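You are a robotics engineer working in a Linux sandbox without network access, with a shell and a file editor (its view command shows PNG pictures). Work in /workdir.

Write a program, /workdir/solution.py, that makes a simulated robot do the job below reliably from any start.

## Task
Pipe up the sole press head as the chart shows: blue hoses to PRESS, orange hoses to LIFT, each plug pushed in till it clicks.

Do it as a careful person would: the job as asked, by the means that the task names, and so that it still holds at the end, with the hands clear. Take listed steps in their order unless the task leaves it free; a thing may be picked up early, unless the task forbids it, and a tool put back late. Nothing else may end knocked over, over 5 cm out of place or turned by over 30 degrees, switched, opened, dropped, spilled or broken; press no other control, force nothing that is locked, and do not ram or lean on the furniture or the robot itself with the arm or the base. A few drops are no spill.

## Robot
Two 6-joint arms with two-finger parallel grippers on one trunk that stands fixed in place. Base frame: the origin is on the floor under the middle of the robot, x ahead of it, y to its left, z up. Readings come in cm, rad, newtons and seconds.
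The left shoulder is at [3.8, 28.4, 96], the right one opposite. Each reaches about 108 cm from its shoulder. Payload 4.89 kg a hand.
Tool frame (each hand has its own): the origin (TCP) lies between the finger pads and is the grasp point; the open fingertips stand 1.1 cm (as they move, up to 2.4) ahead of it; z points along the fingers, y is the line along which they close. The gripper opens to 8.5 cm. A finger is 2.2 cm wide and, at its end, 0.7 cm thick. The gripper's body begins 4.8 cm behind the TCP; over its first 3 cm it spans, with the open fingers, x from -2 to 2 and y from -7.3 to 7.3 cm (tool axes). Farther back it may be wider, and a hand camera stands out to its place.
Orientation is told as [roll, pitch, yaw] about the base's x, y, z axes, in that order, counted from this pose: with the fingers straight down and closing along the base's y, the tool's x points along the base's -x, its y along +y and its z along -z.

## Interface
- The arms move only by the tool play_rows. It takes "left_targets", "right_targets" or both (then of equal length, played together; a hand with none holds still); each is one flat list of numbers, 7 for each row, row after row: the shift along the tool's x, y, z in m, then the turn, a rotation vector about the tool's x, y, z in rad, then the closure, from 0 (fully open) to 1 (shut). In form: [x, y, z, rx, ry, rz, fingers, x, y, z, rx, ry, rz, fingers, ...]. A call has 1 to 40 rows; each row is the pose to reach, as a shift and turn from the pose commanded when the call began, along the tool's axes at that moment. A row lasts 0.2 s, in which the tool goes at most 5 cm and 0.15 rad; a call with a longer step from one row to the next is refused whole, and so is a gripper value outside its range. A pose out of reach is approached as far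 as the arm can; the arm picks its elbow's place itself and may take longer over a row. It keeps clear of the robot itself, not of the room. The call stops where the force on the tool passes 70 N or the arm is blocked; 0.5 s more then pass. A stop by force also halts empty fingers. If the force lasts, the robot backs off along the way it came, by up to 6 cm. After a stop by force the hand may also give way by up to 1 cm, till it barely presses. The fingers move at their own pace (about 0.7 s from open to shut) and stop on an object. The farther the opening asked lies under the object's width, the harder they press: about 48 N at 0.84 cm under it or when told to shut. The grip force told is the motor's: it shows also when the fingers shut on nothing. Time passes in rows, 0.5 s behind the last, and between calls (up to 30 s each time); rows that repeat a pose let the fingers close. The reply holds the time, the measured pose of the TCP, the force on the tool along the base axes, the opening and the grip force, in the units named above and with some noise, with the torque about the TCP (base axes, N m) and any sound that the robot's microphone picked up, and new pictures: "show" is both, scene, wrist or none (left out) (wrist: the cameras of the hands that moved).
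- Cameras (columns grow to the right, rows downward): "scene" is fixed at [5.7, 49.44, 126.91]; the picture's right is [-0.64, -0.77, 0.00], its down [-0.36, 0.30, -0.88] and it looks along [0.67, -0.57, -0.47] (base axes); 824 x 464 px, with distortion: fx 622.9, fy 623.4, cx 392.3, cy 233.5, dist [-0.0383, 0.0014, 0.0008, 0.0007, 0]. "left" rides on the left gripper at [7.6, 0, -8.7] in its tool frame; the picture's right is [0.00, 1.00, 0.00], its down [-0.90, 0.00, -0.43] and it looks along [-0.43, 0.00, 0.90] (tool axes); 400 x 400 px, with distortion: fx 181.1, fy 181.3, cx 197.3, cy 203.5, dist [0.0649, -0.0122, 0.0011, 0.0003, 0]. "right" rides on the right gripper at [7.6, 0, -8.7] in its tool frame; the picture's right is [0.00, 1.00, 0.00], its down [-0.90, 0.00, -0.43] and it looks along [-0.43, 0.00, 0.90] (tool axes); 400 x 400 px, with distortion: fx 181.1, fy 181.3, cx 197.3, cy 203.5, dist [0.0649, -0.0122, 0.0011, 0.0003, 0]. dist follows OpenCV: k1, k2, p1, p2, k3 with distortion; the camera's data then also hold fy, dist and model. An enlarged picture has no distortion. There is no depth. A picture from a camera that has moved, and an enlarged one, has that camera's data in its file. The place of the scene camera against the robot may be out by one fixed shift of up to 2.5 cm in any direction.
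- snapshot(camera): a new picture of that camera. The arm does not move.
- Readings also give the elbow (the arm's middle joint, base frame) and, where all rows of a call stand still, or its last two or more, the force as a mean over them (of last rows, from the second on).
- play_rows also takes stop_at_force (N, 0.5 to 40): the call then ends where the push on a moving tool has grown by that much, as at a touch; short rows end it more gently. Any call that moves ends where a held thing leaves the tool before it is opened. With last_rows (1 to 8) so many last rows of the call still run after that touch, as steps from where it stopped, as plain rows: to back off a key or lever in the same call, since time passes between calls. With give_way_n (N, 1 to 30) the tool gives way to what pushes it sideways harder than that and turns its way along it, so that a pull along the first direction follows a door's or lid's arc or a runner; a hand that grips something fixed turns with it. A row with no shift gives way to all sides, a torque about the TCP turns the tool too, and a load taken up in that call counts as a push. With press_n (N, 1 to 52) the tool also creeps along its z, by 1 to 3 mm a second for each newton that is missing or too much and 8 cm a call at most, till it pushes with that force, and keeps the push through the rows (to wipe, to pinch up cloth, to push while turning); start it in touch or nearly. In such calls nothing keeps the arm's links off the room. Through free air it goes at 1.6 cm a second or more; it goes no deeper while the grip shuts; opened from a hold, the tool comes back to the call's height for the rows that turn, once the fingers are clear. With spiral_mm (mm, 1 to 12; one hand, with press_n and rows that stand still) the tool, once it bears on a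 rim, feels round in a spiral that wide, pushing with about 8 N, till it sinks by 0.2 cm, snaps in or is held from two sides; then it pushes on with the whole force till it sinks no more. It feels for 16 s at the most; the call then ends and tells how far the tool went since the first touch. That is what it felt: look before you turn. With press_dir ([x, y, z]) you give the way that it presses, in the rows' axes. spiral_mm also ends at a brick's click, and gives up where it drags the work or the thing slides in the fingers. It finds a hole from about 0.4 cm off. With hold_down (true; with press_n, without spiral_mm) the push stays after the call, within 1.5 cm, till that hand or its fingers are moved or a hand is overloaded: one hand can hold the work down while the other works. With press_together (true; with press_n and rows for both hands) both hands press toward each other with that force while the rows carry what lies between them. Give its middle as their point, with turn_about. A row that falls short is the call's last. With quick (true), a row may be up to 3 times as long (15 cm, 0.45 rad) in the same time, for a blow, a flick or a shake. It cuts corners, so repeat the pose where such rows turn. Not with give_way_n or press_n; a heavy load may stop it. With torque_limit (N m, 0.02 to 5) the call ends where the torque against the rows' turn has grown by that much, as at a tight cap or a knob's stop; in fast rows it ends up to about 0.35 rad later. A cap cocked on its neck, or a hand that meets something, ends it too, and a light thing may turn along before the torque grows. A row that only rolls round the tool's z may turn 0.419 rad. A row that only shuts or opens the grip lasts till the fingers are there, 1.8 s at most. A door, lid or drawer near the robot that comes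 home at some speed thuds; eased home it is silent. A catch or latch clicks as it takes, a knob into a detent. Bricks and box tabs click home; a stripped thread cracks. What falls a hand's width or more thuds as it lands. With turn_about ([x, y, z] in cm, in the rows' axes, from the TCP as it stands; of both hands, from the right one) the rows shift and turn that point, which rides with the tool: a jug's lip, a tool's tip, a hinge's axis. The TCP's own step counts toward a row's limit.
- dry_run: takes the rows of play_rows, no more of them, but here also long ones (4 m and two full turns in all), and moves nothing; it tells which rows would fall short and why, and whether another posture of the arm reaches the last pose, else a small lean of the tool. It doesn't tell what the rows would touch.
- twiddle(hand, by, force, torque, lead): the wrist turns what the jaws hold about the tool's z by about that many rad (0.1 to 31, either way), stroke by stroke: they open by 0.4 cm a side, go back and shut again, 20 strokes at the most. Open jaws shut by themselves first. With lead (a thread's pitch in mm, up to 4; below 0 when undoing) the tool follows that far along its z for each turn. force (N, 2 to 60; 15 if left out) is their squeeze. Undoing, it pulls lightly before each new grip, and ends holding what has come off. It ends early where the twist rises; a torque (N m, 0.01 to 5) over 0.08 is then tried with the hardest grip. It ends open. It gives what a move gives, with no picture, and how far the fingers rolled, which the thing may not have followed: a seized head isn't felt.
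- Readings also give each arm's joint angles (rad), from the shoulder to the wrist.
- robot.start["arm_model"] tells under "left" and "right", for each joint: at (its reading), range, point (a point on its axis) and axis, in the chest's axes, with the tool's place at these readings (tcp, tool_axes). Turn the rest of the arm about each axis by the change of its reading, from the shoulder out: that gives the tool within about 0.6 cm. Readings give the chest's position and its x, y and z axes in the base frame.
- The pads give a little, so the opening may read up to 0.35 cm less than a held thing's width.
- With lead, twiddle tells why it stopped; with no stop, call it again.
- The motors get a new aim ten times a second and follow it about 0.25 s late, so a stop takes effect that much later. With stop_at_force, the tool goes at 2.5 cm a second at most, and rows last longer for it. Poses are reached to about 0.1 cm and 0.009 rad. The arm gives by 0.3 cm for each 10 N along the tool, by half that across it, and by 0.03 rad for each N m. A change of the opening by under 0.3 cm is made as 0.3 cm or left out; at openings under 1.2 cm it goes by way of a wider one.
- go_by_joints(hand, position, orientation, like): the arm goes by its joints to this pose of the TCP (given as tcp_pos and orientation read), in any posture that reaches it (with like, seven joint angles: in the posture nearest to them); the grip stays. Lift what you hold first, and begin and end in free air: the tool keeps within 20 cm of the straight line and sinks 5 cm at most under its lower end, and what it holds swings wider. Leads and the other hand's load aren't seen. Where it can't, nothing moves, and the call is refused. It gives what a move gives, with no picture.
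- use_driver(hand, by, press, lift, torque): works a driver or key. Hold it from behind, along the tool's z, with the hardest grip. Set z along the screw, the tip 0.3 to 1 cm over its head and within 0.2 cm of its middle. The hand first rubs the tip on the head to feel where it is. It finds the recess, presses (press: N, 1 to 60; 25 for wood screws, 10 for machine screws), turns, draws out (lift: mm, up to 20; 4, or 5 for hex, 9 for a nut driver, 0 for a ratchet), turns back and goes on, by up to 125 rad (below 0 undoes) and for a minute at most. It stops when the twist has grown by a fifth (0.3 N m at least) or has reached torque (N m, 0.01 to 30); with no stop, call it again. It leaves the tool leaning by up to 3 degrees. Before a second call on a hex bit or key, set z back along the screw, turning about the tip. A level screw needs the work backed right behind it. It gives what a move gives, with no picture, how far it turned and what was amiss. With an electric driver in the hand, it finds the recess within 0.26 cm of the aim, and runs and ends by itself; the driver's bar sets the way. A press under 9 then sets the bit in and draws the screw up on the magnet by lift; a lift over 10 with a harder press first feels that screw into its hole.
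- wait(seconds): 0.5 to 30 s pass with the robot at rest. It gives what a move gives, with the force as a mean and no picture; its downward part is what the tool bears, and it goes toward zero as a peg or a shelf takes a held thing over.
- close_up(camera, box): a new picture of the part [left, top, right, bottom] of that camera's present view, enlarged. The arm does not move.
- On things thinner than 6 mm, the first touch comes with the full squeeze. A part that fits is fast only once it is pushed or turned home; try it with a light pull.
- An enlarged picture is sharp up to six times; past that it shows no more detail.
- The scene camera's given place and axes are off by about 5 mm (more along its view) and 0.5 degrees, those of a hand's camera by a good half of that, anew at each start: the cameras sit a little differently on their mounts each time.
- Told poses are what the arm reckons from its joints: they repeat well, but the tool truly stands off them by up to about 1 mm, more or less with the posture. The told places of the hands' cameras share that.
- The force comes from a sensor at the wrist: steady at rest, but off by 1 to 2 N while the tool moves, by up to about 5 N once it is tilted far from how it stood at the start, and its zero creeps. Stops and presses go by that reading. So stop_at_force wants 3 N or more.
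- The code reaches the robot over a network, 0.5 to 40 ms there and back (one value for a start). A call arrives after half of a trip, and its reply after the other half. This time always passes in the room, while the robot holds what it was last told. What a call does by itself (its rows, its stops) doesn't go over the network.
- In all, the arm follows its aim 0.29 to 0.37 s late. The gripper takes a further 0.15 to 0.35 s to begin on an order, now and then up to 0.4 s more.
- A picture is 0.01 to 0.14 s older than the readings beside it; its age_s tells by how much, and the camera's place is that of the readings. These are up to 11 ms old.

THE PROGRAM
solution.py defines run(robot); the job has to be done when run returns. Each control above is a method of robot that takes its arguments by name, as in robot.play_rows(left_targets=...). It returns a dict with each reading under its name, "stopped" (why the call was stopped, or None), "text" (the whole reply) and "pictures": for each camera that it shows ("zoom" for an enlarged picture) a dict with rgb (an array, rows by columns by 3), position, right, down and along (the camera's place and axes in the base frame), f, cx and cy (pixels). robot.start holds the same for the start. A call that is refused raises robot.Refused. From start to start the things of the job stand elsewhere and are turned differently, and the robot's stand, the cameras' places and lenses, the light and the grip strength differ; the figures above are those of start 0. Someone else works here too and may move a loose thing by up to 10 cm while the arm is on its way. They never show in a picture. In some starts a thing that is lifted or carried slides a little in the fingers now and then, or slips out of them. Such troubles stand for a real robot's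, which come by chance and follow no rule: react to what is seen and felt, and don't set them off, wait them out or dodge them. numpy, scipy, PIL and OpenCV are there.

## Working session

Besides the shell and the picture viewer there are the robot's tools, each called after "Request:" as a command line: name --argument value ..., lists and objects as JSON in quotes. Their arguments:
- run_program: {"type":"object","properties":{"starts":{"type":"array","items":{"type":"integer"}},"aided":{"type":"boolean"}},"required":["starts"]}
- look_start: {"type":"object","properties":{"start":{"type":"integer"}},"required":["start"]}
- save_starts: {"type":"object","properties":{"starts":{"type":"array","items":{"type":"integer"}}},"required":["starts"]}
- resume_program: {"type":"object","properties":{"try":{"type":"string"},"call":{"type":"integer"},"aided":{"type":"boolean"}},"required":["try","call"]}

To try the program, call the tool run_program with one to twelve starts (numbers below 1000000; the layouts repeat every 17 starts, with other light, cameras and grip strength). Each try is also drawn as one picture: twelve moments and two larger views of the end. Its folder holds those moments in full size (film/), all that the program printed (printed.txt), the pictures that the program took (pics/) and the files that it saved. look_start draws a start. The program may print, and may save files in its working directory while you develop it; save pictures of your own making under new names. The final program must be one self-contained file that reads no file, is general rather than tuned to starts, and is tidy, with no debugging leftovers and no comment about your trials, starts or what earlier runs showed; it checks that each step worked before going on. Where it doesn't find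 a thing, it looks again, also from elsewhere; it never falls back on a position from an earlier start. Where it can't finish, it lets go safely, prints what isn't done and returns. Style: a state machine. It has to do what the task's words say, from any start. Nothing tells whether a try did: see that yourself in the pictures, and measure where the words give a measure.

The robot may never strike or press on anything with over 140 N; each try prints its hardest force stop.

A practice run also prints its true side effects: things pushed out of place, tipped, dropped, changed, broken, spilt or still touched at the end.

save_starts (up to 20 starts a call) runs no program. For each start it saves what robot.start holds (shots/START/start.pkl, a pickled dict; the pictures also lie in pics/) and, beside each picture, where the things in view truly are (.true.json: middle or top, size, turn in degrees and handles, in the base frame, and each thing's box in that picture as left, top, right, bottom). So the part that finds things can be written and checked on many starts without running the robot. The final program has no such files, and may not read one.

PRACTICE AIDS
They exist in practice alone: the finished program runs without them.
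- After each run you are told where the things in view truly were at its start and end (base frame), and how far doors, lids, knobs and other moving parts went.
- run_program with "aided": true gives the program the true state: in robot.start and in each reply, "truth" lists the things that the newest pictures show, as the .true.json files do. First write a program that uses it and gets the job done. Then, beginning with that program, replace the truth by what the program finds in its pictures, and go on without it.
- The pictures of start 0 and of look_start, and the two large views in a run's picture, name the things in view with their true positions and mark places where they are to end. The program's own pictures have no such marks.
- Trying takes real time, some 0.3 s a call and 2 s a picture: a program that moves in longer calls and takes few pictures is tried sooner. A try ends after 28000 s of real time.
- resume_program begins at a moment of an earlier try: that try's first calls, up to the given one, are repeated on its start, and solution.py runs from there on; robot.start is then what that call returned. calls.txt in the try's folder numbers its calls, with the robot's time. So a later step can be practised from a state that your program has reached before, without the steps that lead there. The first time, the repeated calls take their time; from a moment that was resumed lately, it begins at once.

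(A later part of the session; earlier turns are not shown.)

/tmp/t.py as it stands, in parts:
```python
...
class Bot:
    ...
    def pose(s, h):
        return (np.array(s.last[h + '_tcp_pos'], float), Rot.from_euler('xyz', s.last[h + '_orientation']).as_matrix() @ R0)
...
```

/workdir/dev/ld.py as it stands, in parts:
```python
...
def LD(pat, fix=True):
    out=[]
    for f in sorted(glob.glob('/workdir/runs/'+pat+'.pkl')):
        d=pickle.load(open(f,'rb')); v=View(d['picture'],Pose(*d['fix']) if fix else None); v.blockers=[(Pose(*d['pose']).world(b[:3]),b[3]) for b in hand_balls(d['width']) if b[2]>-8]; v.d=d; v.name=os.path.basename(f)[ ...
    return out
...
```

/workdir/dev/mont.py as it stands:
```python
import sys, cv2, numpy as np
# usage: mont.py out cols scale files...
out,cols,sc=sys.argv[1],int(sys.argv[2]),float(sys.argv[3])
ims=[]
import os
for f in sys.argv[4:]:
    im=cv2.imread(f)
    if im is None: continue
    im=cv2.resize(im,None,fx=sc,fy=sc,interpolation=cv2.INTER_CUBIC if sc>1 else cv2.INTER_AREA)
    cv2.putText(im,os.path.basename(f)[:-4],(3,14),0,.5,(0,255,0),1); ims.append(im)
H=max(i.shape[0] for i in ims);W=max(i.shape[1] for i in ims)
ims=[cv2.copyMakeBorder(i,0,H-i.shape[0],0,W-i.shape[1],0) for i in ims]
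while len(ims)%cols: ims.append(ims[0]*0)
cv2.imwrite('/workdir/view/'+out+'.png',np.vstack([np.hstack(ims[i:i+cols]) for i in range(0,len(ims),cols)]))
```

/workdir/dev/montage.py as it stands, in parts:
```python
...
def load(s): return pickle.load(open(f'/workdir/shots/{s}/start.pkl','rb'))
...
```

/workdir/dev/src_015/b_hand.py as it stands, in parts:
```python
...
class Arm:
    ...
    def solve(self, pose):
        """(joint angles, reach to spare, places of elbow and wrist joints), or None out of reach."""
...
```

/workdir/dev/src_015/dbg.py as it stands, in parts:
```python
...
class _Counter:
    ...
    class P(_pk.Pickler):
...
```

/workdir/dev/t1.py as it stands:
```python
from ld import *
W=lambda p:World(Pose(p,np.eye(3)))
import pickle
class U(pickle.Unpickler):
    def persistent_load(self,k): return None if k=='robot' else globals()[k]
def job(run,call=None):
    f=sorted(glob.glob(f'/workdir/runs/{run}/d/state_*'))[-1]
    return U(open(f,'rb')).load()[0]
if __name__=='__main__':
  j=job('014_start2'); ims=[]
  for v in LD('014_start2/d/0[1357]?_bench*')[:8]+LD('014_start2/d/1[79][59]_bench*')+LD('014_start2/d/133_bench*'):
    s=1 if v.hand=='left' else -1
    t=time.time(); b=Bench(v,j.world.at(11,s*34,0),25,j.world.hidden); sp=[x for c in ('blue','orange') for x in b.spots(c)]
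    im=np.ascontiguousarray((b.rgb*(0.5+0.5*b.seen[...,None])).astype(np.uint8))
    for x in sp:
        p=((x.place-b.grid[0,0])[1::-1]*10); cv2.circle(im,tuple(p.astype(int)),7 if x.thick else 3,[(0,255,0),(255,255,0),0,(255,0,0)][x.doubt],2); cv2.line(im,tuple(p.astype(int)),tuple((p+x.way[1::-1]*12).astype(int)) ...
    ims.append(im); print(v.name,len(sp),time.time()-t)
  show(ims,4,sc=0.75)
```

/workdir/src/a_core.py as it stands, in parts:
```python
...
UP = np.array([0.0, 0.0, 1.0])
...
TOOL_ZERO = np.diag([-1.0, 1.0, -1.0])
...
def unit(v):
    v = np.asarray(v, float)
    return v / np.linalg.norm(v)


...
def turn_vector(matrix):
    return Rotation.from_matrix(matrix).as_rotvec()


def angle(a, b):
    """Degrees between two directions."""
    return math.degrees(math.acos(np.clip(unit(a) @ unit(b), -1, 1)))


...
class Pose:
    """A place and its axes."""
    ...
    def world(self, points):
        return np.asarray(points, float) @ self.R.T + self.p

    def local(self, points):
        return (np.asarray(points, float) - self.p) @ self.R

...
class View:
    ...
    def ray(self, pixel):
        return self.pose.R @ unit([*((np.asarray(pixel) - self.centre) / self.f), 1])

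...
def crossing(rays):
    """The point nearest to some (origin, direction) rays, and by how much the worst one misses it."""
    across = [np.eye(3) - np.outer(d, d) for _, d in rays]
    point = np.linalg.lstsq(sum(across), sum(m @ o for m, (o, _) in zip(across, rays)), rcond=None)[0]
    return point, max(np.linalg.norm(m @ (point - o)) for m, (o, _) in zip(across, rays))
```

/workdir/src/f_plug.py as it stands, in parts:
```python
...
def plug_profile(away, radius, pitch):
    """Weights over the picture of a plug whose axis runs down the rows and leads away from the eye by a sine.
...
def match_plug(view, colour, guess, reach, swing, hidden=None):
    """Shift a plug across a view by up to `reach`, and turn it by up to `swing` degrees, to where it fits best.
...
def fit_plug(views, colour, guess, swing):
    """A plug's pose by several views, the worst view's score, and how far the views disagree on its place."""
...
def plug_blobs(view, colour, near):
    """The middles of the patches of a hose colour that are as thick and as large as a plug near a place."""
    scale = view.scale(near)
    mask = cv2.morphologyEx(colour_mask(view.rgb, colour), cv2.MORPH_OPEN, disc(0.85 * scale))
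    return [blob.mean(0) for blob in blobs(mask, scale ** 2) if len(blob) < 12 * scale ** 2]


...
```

View /workdir/view/m.png

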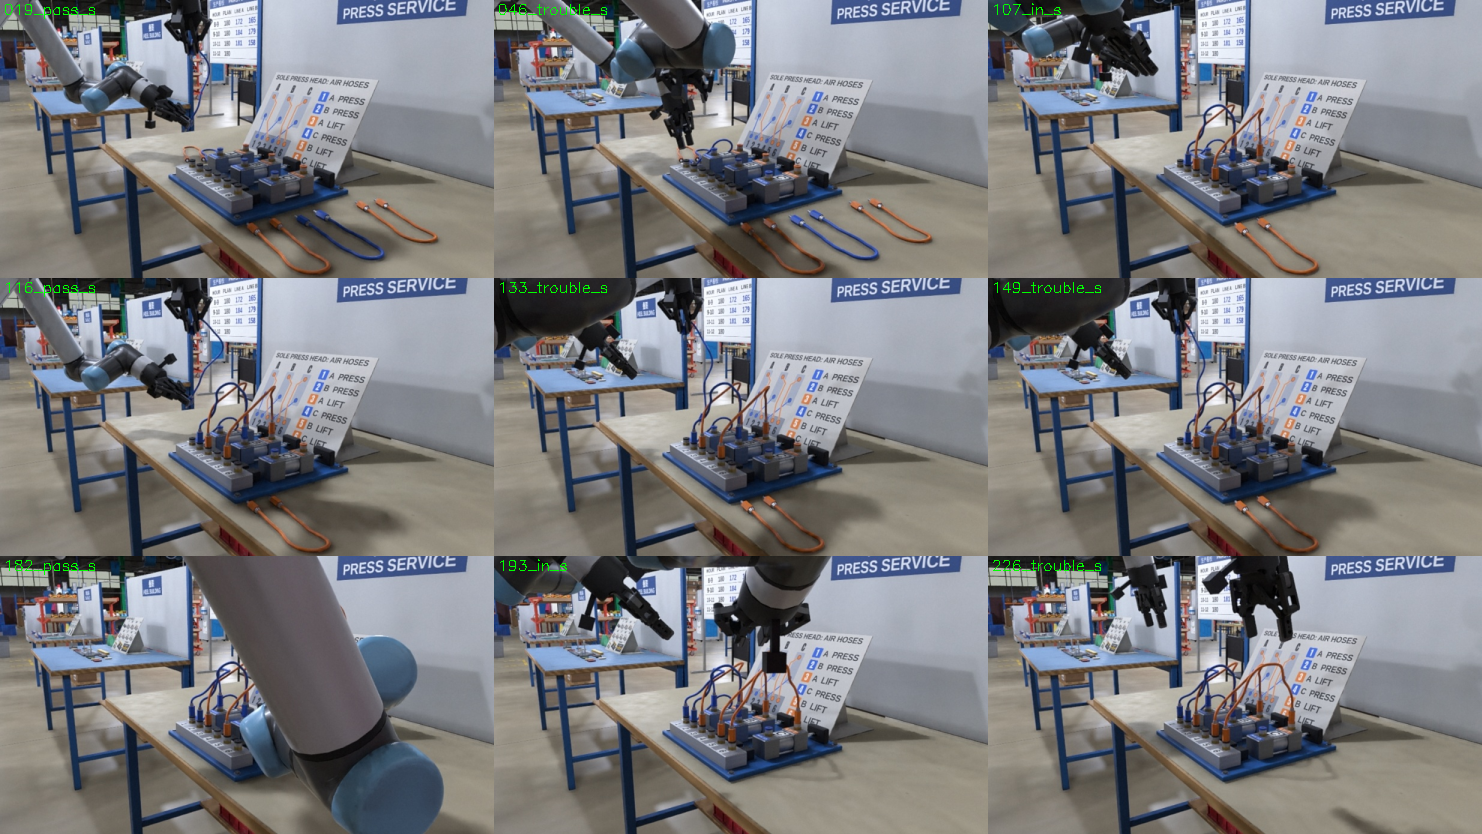

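```bash
cd /workdir/dev; cat > t10.py <<'E'
from t1 import *
import re,sys
from multiprocessing import Pool
def ideal(view,plug):
    s=unit(plug.p-view.pose.p); pr=plug_profile(s@plug.R[:,2],0.75,0.05)
    return [w.sum() for w in pr]
def work(run):
    j=job(run); V=LD(run+'/d/[0-9]*_hang_*'); out=[]
    for a,b in zip(V,V[1:]):
        if int(b.name[:3])!=int(a.name[:3])+1 or b.d['t']-a.d['t']>3.5: continue
        col=b.d['colour']; o=Pose(*b.d['other']).p
        near=np.array([o[0],o[1],j.world.bench+8])
        near=crossing([(v.pose.p,v.ray(np.array(v.rgb.shape[1::-1])/2)) for v in (a,b)])[0]
        T=[x for v in (a,b) for x in (v.d['truth'] or []) if 'plug' in x['name']]
        places=[crossing([(v.pose.p,v.ray(px)) for v,px in zip((a,b),pair)]) for pair in itertools.product(*(plug_blobs(v,col,near) for v in (a,b)))]
        for m,miss in places:
            if miss>0.4 or m[2]<j.world.bench+2 or np.linalg.norm(m-near)>18: continue
            p=Pose(m,TOOL_ZERO)
            for sw in (64,12,4): p,sc,miss=fit_plug((a,b),col,p,sw)
            ss=[match_plug(v,col,p,.3,0)[1] for v in (a,b)]
            d=min([np.linalg.norm(p.world([0,0,.7])-x['centre']) for x in T] or [-1])
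            out.append((run,b.name,p.p-near,angle(p.R[:,2],-UP),ss,[ideal(v,p) for v in (a,b)],miss,d,np.linalg.norm((p.p-o)[:2])))
    return out
if __name__=='__main__':
    runs=[os.path.basename(r) for r in sorted(glob.glob('/workdir/runs/016_*'))]+['015_start9','015_start5']
    with Pool(2) as P: R=sum(P.map(work,runs,1),[])
    pickle.dump(R,open('/tmp/cands.pk','wb')); print(len(R))
E
time python3 t10.py
```

```text
371
real	4m45.366s
user	7m53.651s
sys	0m2.365s
```

```bash
cd /workdir/dev; grep -E "gauge|TROUBLE" ../runs/016_start11/log.txt | cut -c1-150 | head -24; python3 mont.py m 6 0.55 $(ls ../runs/016_start11/d/*_side_*.jpg | head -12) $(ls ../runs/016_start12/d/*_side_*.jpg | head -12)
```

```text
 124 #19   gauge right 1.39 None score None true ([0.15 0.12 -0.17] 5 4.82)
 170 #25   gauge left 1.57 None score None true ([-0.07 -0.03 0.05] 10 10.06)
 183 #25 == gauge call 60 t 108.10
 188 #26   gauge right 1.39 ([-0.79 0.27] 16.63) score 2.40 true ([0.07 0.03 -0.05] 1 0.11)
 192 #27   gauge right 1.39 ([-0.79 1.18] 16.59) score 2.35 true ([0.09 0.04 -0.12] 2 0.14)
 197 #28   gauge right 1.39 None score -0.06 true ([0.08 0.03 -0.12] 2 0.14)
 197 #28 TROUBLE a plug sits badly in the fingers 0 ((left upright True 1.57) (right upright False 1.39)) 112.50
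 304 #41   gauge right 1.36 None score None true ([-0.08 0.08 -0.03] 18 17.20)
 319 #41 == gauge call 98 t 173.90
 324 #42   gauge right 1.39 ([-0.79 0.19] 15.85) score 2.81 true ([-0.14 0.01 -0.06] 1 0.17)
 331 #43   gauge right 1.39 ([-0.81 1.22] 16.57) score 2.66 true ([-0.19 -0.05 -0.06] 1 0.20)
 336 #44   gauge right 1.39 None score -0.04 true ([-0.19 -0.06 -0.05] 1 0.20)
 336 #44 TROUBLE a plug sits badly in the fingers 1 ((left upright True 1.57) (right upright False 1.39)) 179.10
 594 #62 TROUBLE the hanging plug cannot be taken 2 ((left None False 4.47) (right None False 4.55)) 303.40
 677 #71   gauge left 1.39 None score None true ([-0.26 -0.04 0.22] 4 4.29)
 736 #78   gauge right 1.39 None score None true ([-0.12 -0.00 -0.12] 8 7.92)
 752 #78 == gauge call 198 t 389.50
 757 #79   gauge right 1.39 ([-0.06 -0.00] -0.00) score 2.48 true ([-0.10 0.01 -0.13] 1 0.40)
 767 #80   gauge right 1.39 None score None true ([-0.10 -0.06 -0.11] 1 0.32)
 821 #81 == gauge call 215 t 417.60
 827 #82   gauge left 1.39 ([-0.23 0.07] -0.76) score 2.10 true ([-0.23 -0.01 0.21] 0 0.28)
 836 #83   gauge left 1.39 None score None true ([-0.21 0.01 0.20] 1 0.75)
 979 #92   gauge left 1.39 None score None true None
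1046 #98   gauge right 1.57 None score None true None
```

View /workdir/view/m.png

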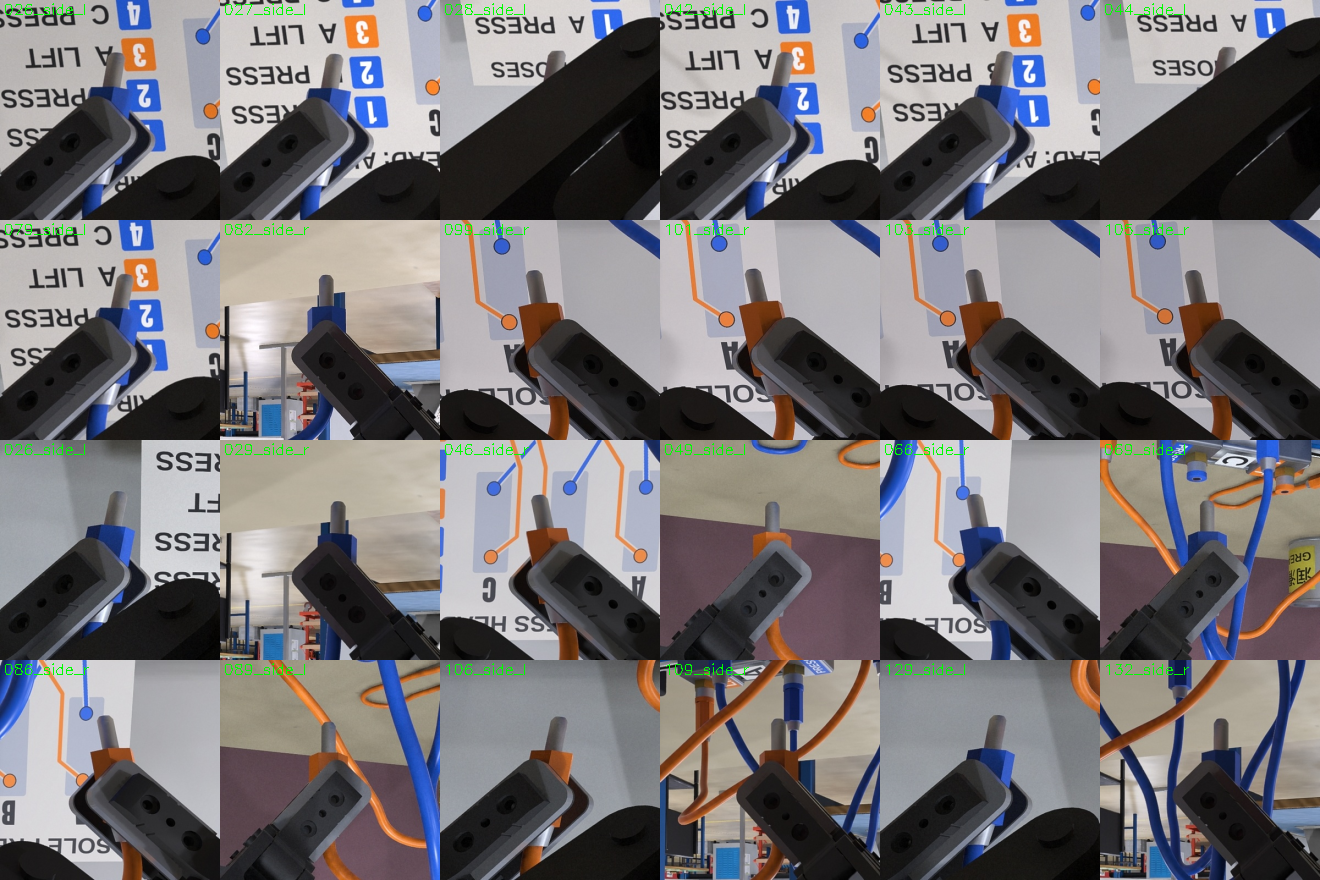

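```bash
cd /workdir/dev; cat > t11.py <<'E'
import pickle,numpy as np
np.set_printoptions(precision=2,suppress=True,linewidth=200)
R=pickle.load(open('/tmp/cands.pk','rb'))
rows=[]
for run,name,off,tilt,ss,idl,miss,d,dist in R:
    idl=np.array(idl); rel=np.array(ss)/(idl[:,0]+0.5*(idl[:,1]+idl[:,2]))
    rows.append((rel.min(),min(ss),run[-7:],name[:3],off,tilt,miss,d,dist,idl[0]))
rows.sort(key=lambda r:r[0])
T=[r for r in rows if 0<=r[7]<0.5]; F=[r for r in rows if not 0<=r[7]<0.5]
print(len(T),len(F))
for r in T[:22]: print('T %.2f %.1f %s %s %s tilt %.0f miss %.2f d %.2f dist %.0f %s'%r)
print(np.percentile([r[0] for r in T],[10,25,50,75,90]))
for r in [r for r in F if r[0]>0.25 and (r[0]<0.62 or r[8]>12)]: print('F %.2f %.1f %s %s %s tilt %.0f miss %.2f d %.2f dist %.0f %s'%r)
E
python3 t11.py
```

```text
199 172
T 0.26 2.7 _start7 158 [1.74 0.35 0.07] tilt 6 miss 0.05 d 0.21 dist 8 [3.62 4.64 9.65]
T 0.26 2.7 _start7 159 [1.67 0.45 0.18] tilt 5 miss 0.06 d 0.19 dist 8 [3.53 4.65 9.52]
T 0.28 2.1 _start9 146 [-1.36 -0.36 -0.  ] tilt 40 miss 0.00 d 0.12 dist 6 [1.92 5.   6.58]
T 0.29 2.1 _start9 165 [-0.64 -0.87 -1.09] tilt 39 miss 0.01 d 0.15 dist 6 [1.67 5.04 6.07]
T 0.30 2.3 _start9 288 [-1.02 -0.79 -1.36] tilt 38 miss 0.02 d 0.19 dist 6 [3.08 4.7  8.68]
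T 0.30 2.8 start11 048 [-2.8  -1.14 -1.78] tilt 17 miss 0.05 d 0.13 dist 7 [3.21 4.69 8.94]
T 0.31 2.3 _start9 135 [-1.16  0.04  0.63] tilt 39 miss 0.04 d 0.07 dist 7 [2.91 4.71 8.36]
T 0.31 2.2 _start9 216 [-0.54 -0.91 -1.55] tilt 40 miss 0.03 d 0.19 dist 6 [1.64 5.05 6.03]
T 0.31 2.3 _start9 136 [-1.05  0.01  0.44] tilt 39 miss 0.02 d 0.18 dist 7 [1.81 5.04 6.35]
T 0.31 2.4 _start9 306 [-0.7  -0.96 -1.72] tilt 38 miss 0.01 d 0.23 dist 6 [1.88 4.98 6.47]
T 0.32 2.5 _start9 134 [-1.25  0.03  0.78] tilt 39 miss 0.03 d 0.07 dist 7 [2.04 4.84 6.77]
T 0.33 2.6 _start9 163 [-1.34 -0.58 -0.5 ] tilt 38 miss 0.02 d 0.13 dist 6 [2.04 4.86 6.78]
T 0.33 2.5 _start9 305 [-1.02 -0.82 -1.56] tilt 38 miss 0.00 d 0.14 dist 6 [3.04 4.7  8.58]
T 0.33 2.6 _start9 248 [-1.28 -0.71 -1.07] tilt 39 miss 0.02 d 0.15 dist 6 [1.97 4.92 6.64]
T 0.33 2.4 _start9 199 [-0.64 -0.93 -1.48] tilt 39 miss 0.00 d 0.19 dist 6 [1.69 5.04 6.14]
T 0.34 2.3 _start9 153 [-1.16 -0.67 -0.51] tilt 42 miss 0.03 d 0.14 dist 6 [1.55 5.04 5.82]
T 0.34 2.5 _start9 267 [-0.78 -0.92 -1.49] tilt 39 miss 0.00 d 0.08 dist 6 [1.69 5.04 6.12]
T 0.34 2.5 _start9 233 [-0.77 -0.83 -1.38] tilt 39 miss 0.00 d 0.17 dist 6 [1.7  5.04 6.15]
T 0.34 2.7 _start9 333 [-1.26 -0.74 -1.29] tilt 38 miss 0.02 d 0.19 dist 6 [1.99 4.9  6.69]
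T 0.35 3.2 _start9 126 [-5.   -0.14 -0.43] tilt 23 miss 0.22 d 0.49 dist 6 [3.4  4.67 9.31]
T 0.35 2.6 _start9 254 [-0.99 -0.91 -1.36] tilt 38 miss 0.02 d 0.27 dist 6 [2.99 4.7  8.5 ]
T 0.35 2.7 _start9 265 [-1.16 -0.77 -1.2 ] tilt 38 miss 0.02 d 0.09 dist 6 [2.01 4.88 6.7 ]
[0.35 0.39 0.53 0.6  0.63]
F 0.25 2.7 _start9 159 [ -2.19 -14.48  -1.06] tilt 50 miss 0.34 d 9.18 dist 8 [ 3.97  4.6  10.05]
F 0.26 2.0 start13 021 [ 7.05 -4.09 -5.16] tilt 73 miss 0.35 d 3.85 dist 9 [1.94 4.97 6.6 ]
F 0.26 2.0 _start1 154 [-0.89 -6.55 -7.65] tilt 32 miss 0.12 d 2.33 dist 1 [2.19 4.5  6.97]
F 0.26 3.0 _start9 193 [ -1.18 -15.51  -1.72] tilt 58 miss 0.02 d 9.36 dist 9 [4.   4.56 9.75]
F 0.27 1.9 _start1 135 [-1.22 -6.12 -6.99] tilt 48 miss 0.02 d 1.75 dist 1 [1.58 5.04 5.9 ]
F 0.27 3.0 _start9 142 [ -1.34 -15.34  -1.69] tilt 65 miss 0.20 d 9.35 dist 9 [ 4.13  4.54 10.1 ]
F 0.27 3.0 _start9 195 [ -0.44 -16.68  -2.22] tilt 83 miss 0.08 d 8.78 dist 10 [3.92 4.48 9.61]
F 0.27 2.3 _start9 176 [ -1.3  -14.96  -1.84] tilt 47 miss 0.13 d 9.42 dist 8 [3.39 4.67 9.26]
F 0.30 3.2 _start9 210 [ -0.72 -16.09  -2.13] tilt 51 miss 0.00 d 9.30 dist 10 [ 3.97  4.59 10.05]
F 0.30 3.4 _start9 212 [ -0.12 -16.7   -2.54] tilt 84 miss 0.07 d 9.13 dist 10 [3.89 4.48 9.51]
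F 0.30 2.5 _start1 138 [  6.37 -16.71  -0.26] tilt 90 miss 0.09 d 11.26 dist 13 [2.68 4.73 7.88]
F 0.30 3.5 _start9 161 [  0.6  -17.26  -3.18] tilt 82 miss 0.27 d 9.46 dist 11 [3.98 4.5  9.75]
F 0.30 3.5 _start9 160 [ -0.57 -15.7   -2.23] tilt 88 miss 0.04 d 9.43 dist 9 [ 4.13  4.53 10.07]
F 0.31 3.5 _start9 194 [ -0.2  -16.8   -2.61] tilt 77 miss 0.05 d 9.10 dist 10 [4.07 4.56 9.93]
F 0.31 3.5 _start9 279 [ -0.41 -15.77  -2.37] tilt 95 miss 0.02 d 9.49 dist 9 [4.05 4.5  9.95]
F 0.33 3.7 _start1 135 [  5.38 -15.9    0.3 ] tilt 63 miss 0.05 d 11.82 dist 12 [3.85 4.47 9.45]
F 0.33 3.8 _start9 211 [ -0.26 -16.06  -2.56] tilt 93 miss 0.01 d 9.46 dist 10 [4.08 4.51 9.97]
F 0.35 3.3 _start9 127 [-4.96  0.44 -1.08] tilt 24 miss 0.39 d 0.52 dist 6 [2.84 4.72 8.2 ]
F 0.36 2.8 _start1 158 [-1.62 -5.84 -7.07] tilt 73 miss 0.03 d 1.44 dist 1 [2.24 4.46 7.  ]
F 0.36 2.9 _start1 126 [-1.64 -5.83 -7.13] tilt 74 miss 0.03 d 1.44 dist 1 [2.33 4.49 7.2 ]
F 0.36 3.0 _start1 138 [-1.62 -5.8  -7.08] tilt 74 miss 0.03 d 1.53 dist 1 [2.34 4.5  7.18]
F 0.37 3.0 _start1 151 [-1.71 -5.85 -6.97] tilt 73 miss 0.05 d 1.49 dist 1 [2.26 4.46 7.03]
F 0.42 3.7 _start1 156 [-1.38 -5.76 -6.97] tilt 66 miss 0.01 d 1.32 dist 1 [2.19 4.53 6.9 ]
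F 0.43 3.6 _start1 142 [-1.49 -5.8  -7.15] tilt 77 miss 0.00 d 1.56 dist 1 [2.47 4.65 7.45]
F 0.44 4.7 start11 015 [ 0.21  1.13 -1.95] tilt 5 miss 0.25 d 1.98 dist 7 [3.68 4.63 9.75]
F 0.45 3.9 _start1 144 [-1.26 -5.82 -7.2 ] tilt 74 miss 0.03 d 1.43 dist 1 [2.57 4.7  7.7 ]
F 0.45 4.6 _start1 128 [-1.08 -5.86 -7.56] tilt 79 miss 0.06 d 1.49 dist 1 [2.87 4.71 8.29]
F 0.45 4.7 _start6 022 [-0.17 -0.89  1.88] tilt 7 miss 0.23 d 1.15 dist 8 [3.75 4.63 9.87]
F 0.48 4.8 _start1 123 [-1.2  -5.82 -7.53] tilt 81 miss 0.01 d 1.71 dist 1 [3.51 4.65 9.47]
F 0.50 5.5 _start8 077 [-0.18  0.06  2.72] tilt 8 miss 0.00 d 9.99 dist 7 [3.84 4.61 9.96]
F 0.50 5.3 _start7 121 [ 0.73 -0.59  0.57] tilt 11 miss 0.00 d 12.94 dist 8 [3.54 4.65 9.51]
F 0.50 5.3 start14 117 [ 0.26 -0.97  1.17] tilt 11 miss 0.02 d 8.30 dist 8 [3.54 4.65 9.55]
F 0.51 5.1 _start1 155 [-1.14 -5.98 -7.59] tilt 81 miss 0.02 d 1.64 dist 1 [3.52 4.65 9.51]
F 0.51 5.3 _start1 139 [-1.1  -5.82 -7.68] tilt 82 miss 0.03 d 1.79 dist 1 [3.59 4.64 9.63]
F 0.51 5.5 _start1 140 [-0.9  -5.89 -7.83] tilt 87 miss 0.03 d 1.84 dist 1 [3.26 4.68 9.04]
F 0.52 5.5 _start1 124 [-0.89 -5.99 -7.79] tilt 84 miss 0.01 d 1.82 dist 1 [3.13 4.68 8.83]
F 0.52 5.7 _start1 015 [-0.18  0.12 -1.32] tilt 6 miss 0.04 d 1.00 dist 7 [3.69 4.63 9.79]
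F 0.53 5.6 _start1 098 [ 0.19 -0.41  0.87] tilt 9 miss 0.04 d 12.20 dist 8 [3.55 4.65 9.53]
F 0.53 5.7 _start3 041 [ 0.17 -0.55  1.  ] tilt 8 miss 0.03 d 10.25 dist 8 [3.62 4.64 9.66]
F 0.53 5.7 _start9 084 [-0.17  1.38  0.01] tilt 5 miss 0.02 d 8.11 dist 8 [3.74 4.63 9.85]
F 0.54 5.8 _start9 104 [-0.08  1.34  0.14] tilt 5 miss 0.04 d 8.22 dist 8 [3.75 4.63 9.89]
F 0.54 5.8 _start9 090 [ 0.55 -0.71  1.02] tilt 8 miss 0.00 d 9.98 dist 8 [3.59 4.64 9.62]
F 0.54 5.8 _start6 137 [ 0.56 -0.59  1.02] tilt 9 miss 0.04 d 19.86 dist 8 [3.58 4.64 9.61]
F 0.55 5.9 start12 102 [ 0.43 -0.65  1.24] tilt 8 miss 0.04 d 23.76 dist 8 [3.58 4.64 9.61]
F 0.55 5.9 _start9 110 [ 0.33 -0.55  1.13] tilt 7 miss 0.03 d 10.09 dist 8 [3.57 4.65 9.6 ]
F 0.57 6.2 start11 095 [ 0.6  -0.48  1.15] tilt 11 miss 0.04 d 8.32 dist 8 [3.68 4.63 9.73]
F 0.58 6.2 _start8 016 [ 0.04 -0.09 -0.9 ] tilt 5 miss 0.08 d 0.62 dist 7 [3.69 4.63 9.79]
F 0.58 6.2 _start8 071 [ 1.78 -0.34 -0.41] tilt 5 miss 0.04 d 6.75 dist 8 [3.6  4.64 9.62]
F 0.58 6.4 _start5 122 [ 1.27 -0.43  0.2 ] tilt 8 miss 0.04 d 16.64 dist 8 [3.59 4.64 9.62]
F 0.58 6.3 _start4 089 [-0.36 -0.48  1.76] tilt 8 miss 0.06 d 10.72 dist 8 [3.6  4.64 9.62]
F 0.59 6.3 start14 015 [-0.24 -0.17 -1.11] tilt 5 miss 0.19 d 0.87 dist 7 [3.64 4.64 9.71]
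F 0.60 6.3 start11 089 [-0.69  2.18  0.43] tilt 2 miss 0.00 d 7.29 dist 8 [3.6  4.64 9.62]
F 0.60 6.5 _start5 116 [-0.27  1.71  0.05] tilt 6 miss 0.00 d 14.40 dist 8 [3.75 4.63 9.87]
```

```bash
cd /workdir/dev; cat > t12.py <<'E'
from t1 import *
j=job('016_start3'); H={h.name:h for h in j.hands}
out=[]
for f in sorted(glob.glob('/workdir/runs/016_*/d/[0-9]*.pkl')):
    d=pickle.load(open(f,'rb')); s=H[d['hand']].arm.solve(Pose(*d['pose']))
    out.append((s[1] if s else -1,f[18:],s[0] if s else None))
out.sort(key=lambda x:x[0])
for o in out[:30]: print('%.2f'%o[0],o[1],o[2])
print(H['left'].arm.upper,H['left'].arm.fore,H['left'].arm.hand,H['left'].arm.link,H['left'].arm.offset, H['left'].arm.range)
for s in (0,2,5): print(s, job(f'015_start{s}').world.head.p, np.degrees(turn_vector(job(f'015_start{s}').world.head.R))[2])
for s in (1,3,4,6,7,8,9,10,11,12,13,14): w=job(f'016_start{s}').world; print(s,w.head.p,round(np.degrees(turn_vector(w.head.R))[2],1), w.head.local(w.solids[-1][0].p))
E
python3 t12.py; grep -h "short" ../runs/016_start{3,4,10}/log.txt | cut -c1-220 | awk '!s[$3 $4 $5 $6 $7]++' | head -12
```

```text
1.34 start1/d/223_bench_r.pkl [0.03 1.03 0.   0.36 1.64 1.58 0.03]
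1.38 start1/d/212_bench_r.pkl [0.03 1.03 0.   0.37 1.64 1.58 0.03]
1.41 start12/d/094_pick_r.pkl [0.05 1.22 0.   0.37 1.59 1.57 1.88]
1.43 start1/d/201_bench_r.pkl [0.03 1.03 0.   0.37 1.65 1.58 0.03]
1.57 start1/d/211_bench_l.pkl [0.03 1.02 0.   0.39 1.66 1.58 0.04]
1.62 start1/d/200_bench_l.pkl [0.03 1.02 0.   0.4  1.66 1.58 0.03]
1.63 start1/d/222_bench_l.pkl [0.03 1.02 0.   0.4  1.66 1.58 0.03]
2.11 start11/d/003_cal_l.pkl [0.45 1.03 0.   0.46 1.68 1.66 0.44]
2.20 start3/d/053_pick_l.pkl [0.04 1.2  0.   0.47 1.8  1.55 1.57]
2.25 start6/d/048_hover_l.pkl [ 0.19  1.26  0.    0.47  1.89  0.85 -1.32]
2.27 start9/d/013_pick_l.pkl [0.16 1.17 0.   0.47 1.65 1.57 1.68]
2.36 start9/d/102_pick_r.pkl [0.02 1.17 0.   0.48 1.65 1.57 1.44]
2.65 start12/d/013_pick_l.pkl [0.07 1.15 0.   0.51 1.66 1.57 1.68]
3.54 start10/d/066_hover_l.pkl [ 0.14  1.19  0.    0.59  1.9   0.86 -1.39]
3.58 start1/d/090_pick_r.pkl [0.05 1.12 0.   0.59 1.71 1.58 1.89]
3.68 start8/d/069_pick_r.pkl [-0.04  1.11  0.    0.6   1.71  1.57  1.42]
3.71 start6/d/127_bench_l.pkl [-0.    0.9   0.    0.61  1.75  1.57 -0.  ]
3.92 start3/d/046_hover_l.pkl [ 0.13  1.18  0.    0.62  1.93  0.83 -1.39]
3.93 start4/d/101_pick_l.pkl [-0.01  1.12  0.    0.62  1.88  1.55  1.62]
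3.93 start14/d/109_pick_r.pkl [0.07 1.14 0.   0.62 2.01 1.53 1.96]
4.07 start4/d/122_bench_r.pkl [-0.    0.89  0.    0.63  1.77  1.57 -0.01]
4.20 start14/d/061_hover_l.pkl [ 0.12  1.17  0.    0.64  1.93  0.81 -1.4 ]
4.27 start6/d/003_cal_l.pkl [0.39 0.93 0.   0.65 1.78 1.65 0.39]
4.30 start10/d/094_bench_r.pkl [-0.07  0.88  0.    0.65  1.77  1.56 -0.06]
4.36 start14/d/129_bench_l.pkl [-0.06  0.88  0.    0.66  1.77  1.55 -0.07]
4.39 start10/d/093_bench_l.pkl [-0.06  0.87  0.    0.66  1.78  1.56 -0.07]
4.41 start3/d/074_bench_r.pkl [-0.07  0.88  0.    0.66  1.78  1.55 -0.06]
4.49 start10/d/033_pick_l.pkl [0.02 1.07 0.   0.67 1.74 1.57 1.49]
4.53 start14/d/130_bench_r.pkl [-0.07  0.87  0.    0.67  1.78  1.55 -0.06]
4.58 start3/d/033_pick_r.pkl [0.01 1.09 0.   0.67 1.9  1.55 1.06]
42.49937570008706 39.196619623642434 24.204660000000004 9.99966599999999 13.404358000000002 [[-2.97  2.97]
 [-1.66  1.95]
 [ 0.    0.  ]
 [ 0.03  2.86]
 [-1.15  4.76]
 [-2.97  2.97]
 [-3.05  3.05]]
0 [68.58 -0.06 80.29] 0.03628815981523046
2 [68.51 -5.   80.14] 0.15852545522000985
5 [68.53 10.04 80.11] 0.03316743186564527
1 [68.47 -0.01 79.96] 0.2 [39.81  4.57 14.71]
3 [73.47 -0.01 80.01] 0.1 [48.12 -5.05 14.55]
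4 [73.46  5.04 80.07] -0.3 [47.24  0.11 14.58]
6 [73.53 -5.01 80.13] -0.1 [44.5  -0.4  14.61]
7 [68.54  5.04 80.15] 0.1 [42.6  -7.36 14.53]
8 [ 68.46 -10.    80.09] -0.2 [42.45 -7.46 14.83]
9 [68.48 -4.97 80.18] -0.1 [48.89  4.37 14.61]
10 [73.5  -0.04 80.19] -0.0 [45.52 -3.4  14.69]
11 [ 73.46 -10.04  80.14] 0.1 [ 45.48 -11.36  14.54]
12 [68.46 -0.04 80.21] -0.2 [47.47  3.36 14.65]
13 [68.51  0.01 80.11] -0.2 [49.86 -5.21 14.58]
14 [73.4   0.02 80.1 ] 0.0 [43.36  5.52 14.49]
 720 #74   short: None ((left [93.60 33.86 103.36] [71.00 29.79 85.26] [-0.60 -0.80 0.40]) (right [58.34 -35.66 108.87] [52.00 -36.00 110.00] [0.00 -0.30 -0.30]))
 723 #75   short: None ((left [93.45 33.83 104.32] [93.36 33.75 107.36] [-0.20 0.00 0.00]))
 726 #76   short: None ((left [93.20 33.88 105.16] [93.18 33.73 108.29] [-0.10 -0.40 0.60]))
 730 #77   short: None ((left [92.91 33.80 106.04] [92.91 33.78 109.16] [0.10 0.00 0.30]))
 733 #78   short: None ((left [92.65 33.85 107.06] [92.63 33.72 110.11] [-0.30 -0.50 0.20]))
 737 #79   short: None ((left [92.39 33.88 107.89] [92.33 33.75 111.05] [-0.40 -0.10 0.90]))
 740 #80   short: None ((left [92.12 33.79 108.81] [92.06 33.77 111.88] [-0.10 -0.60 -0.10]))
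 743 #81   short: None ((left [91.92 33.84 109.73] [91.77 33.69 112.81] [0.00 -0.70 -0.30]))
 747 #82   short: None ((left [91.57 33.77 110.63] [91.51 33.74 113.73] [0.10 0.20 -0.20]))
 750 #83   short: None ((left [91.28 33.75 111.51] [91.16 33.67 114.62] [0.30 -0.50 0.40]))
 753 #84   short: None ((left [90.99 33.76 112.46] [90.86 33.71 115.49] [-0.20 -0.40 0.00]))
 756 #85   short: None ((left [90.70 33.82 113.31] [90.53 33.67 116.43] [-0.40 -0.30 0.10]))
```

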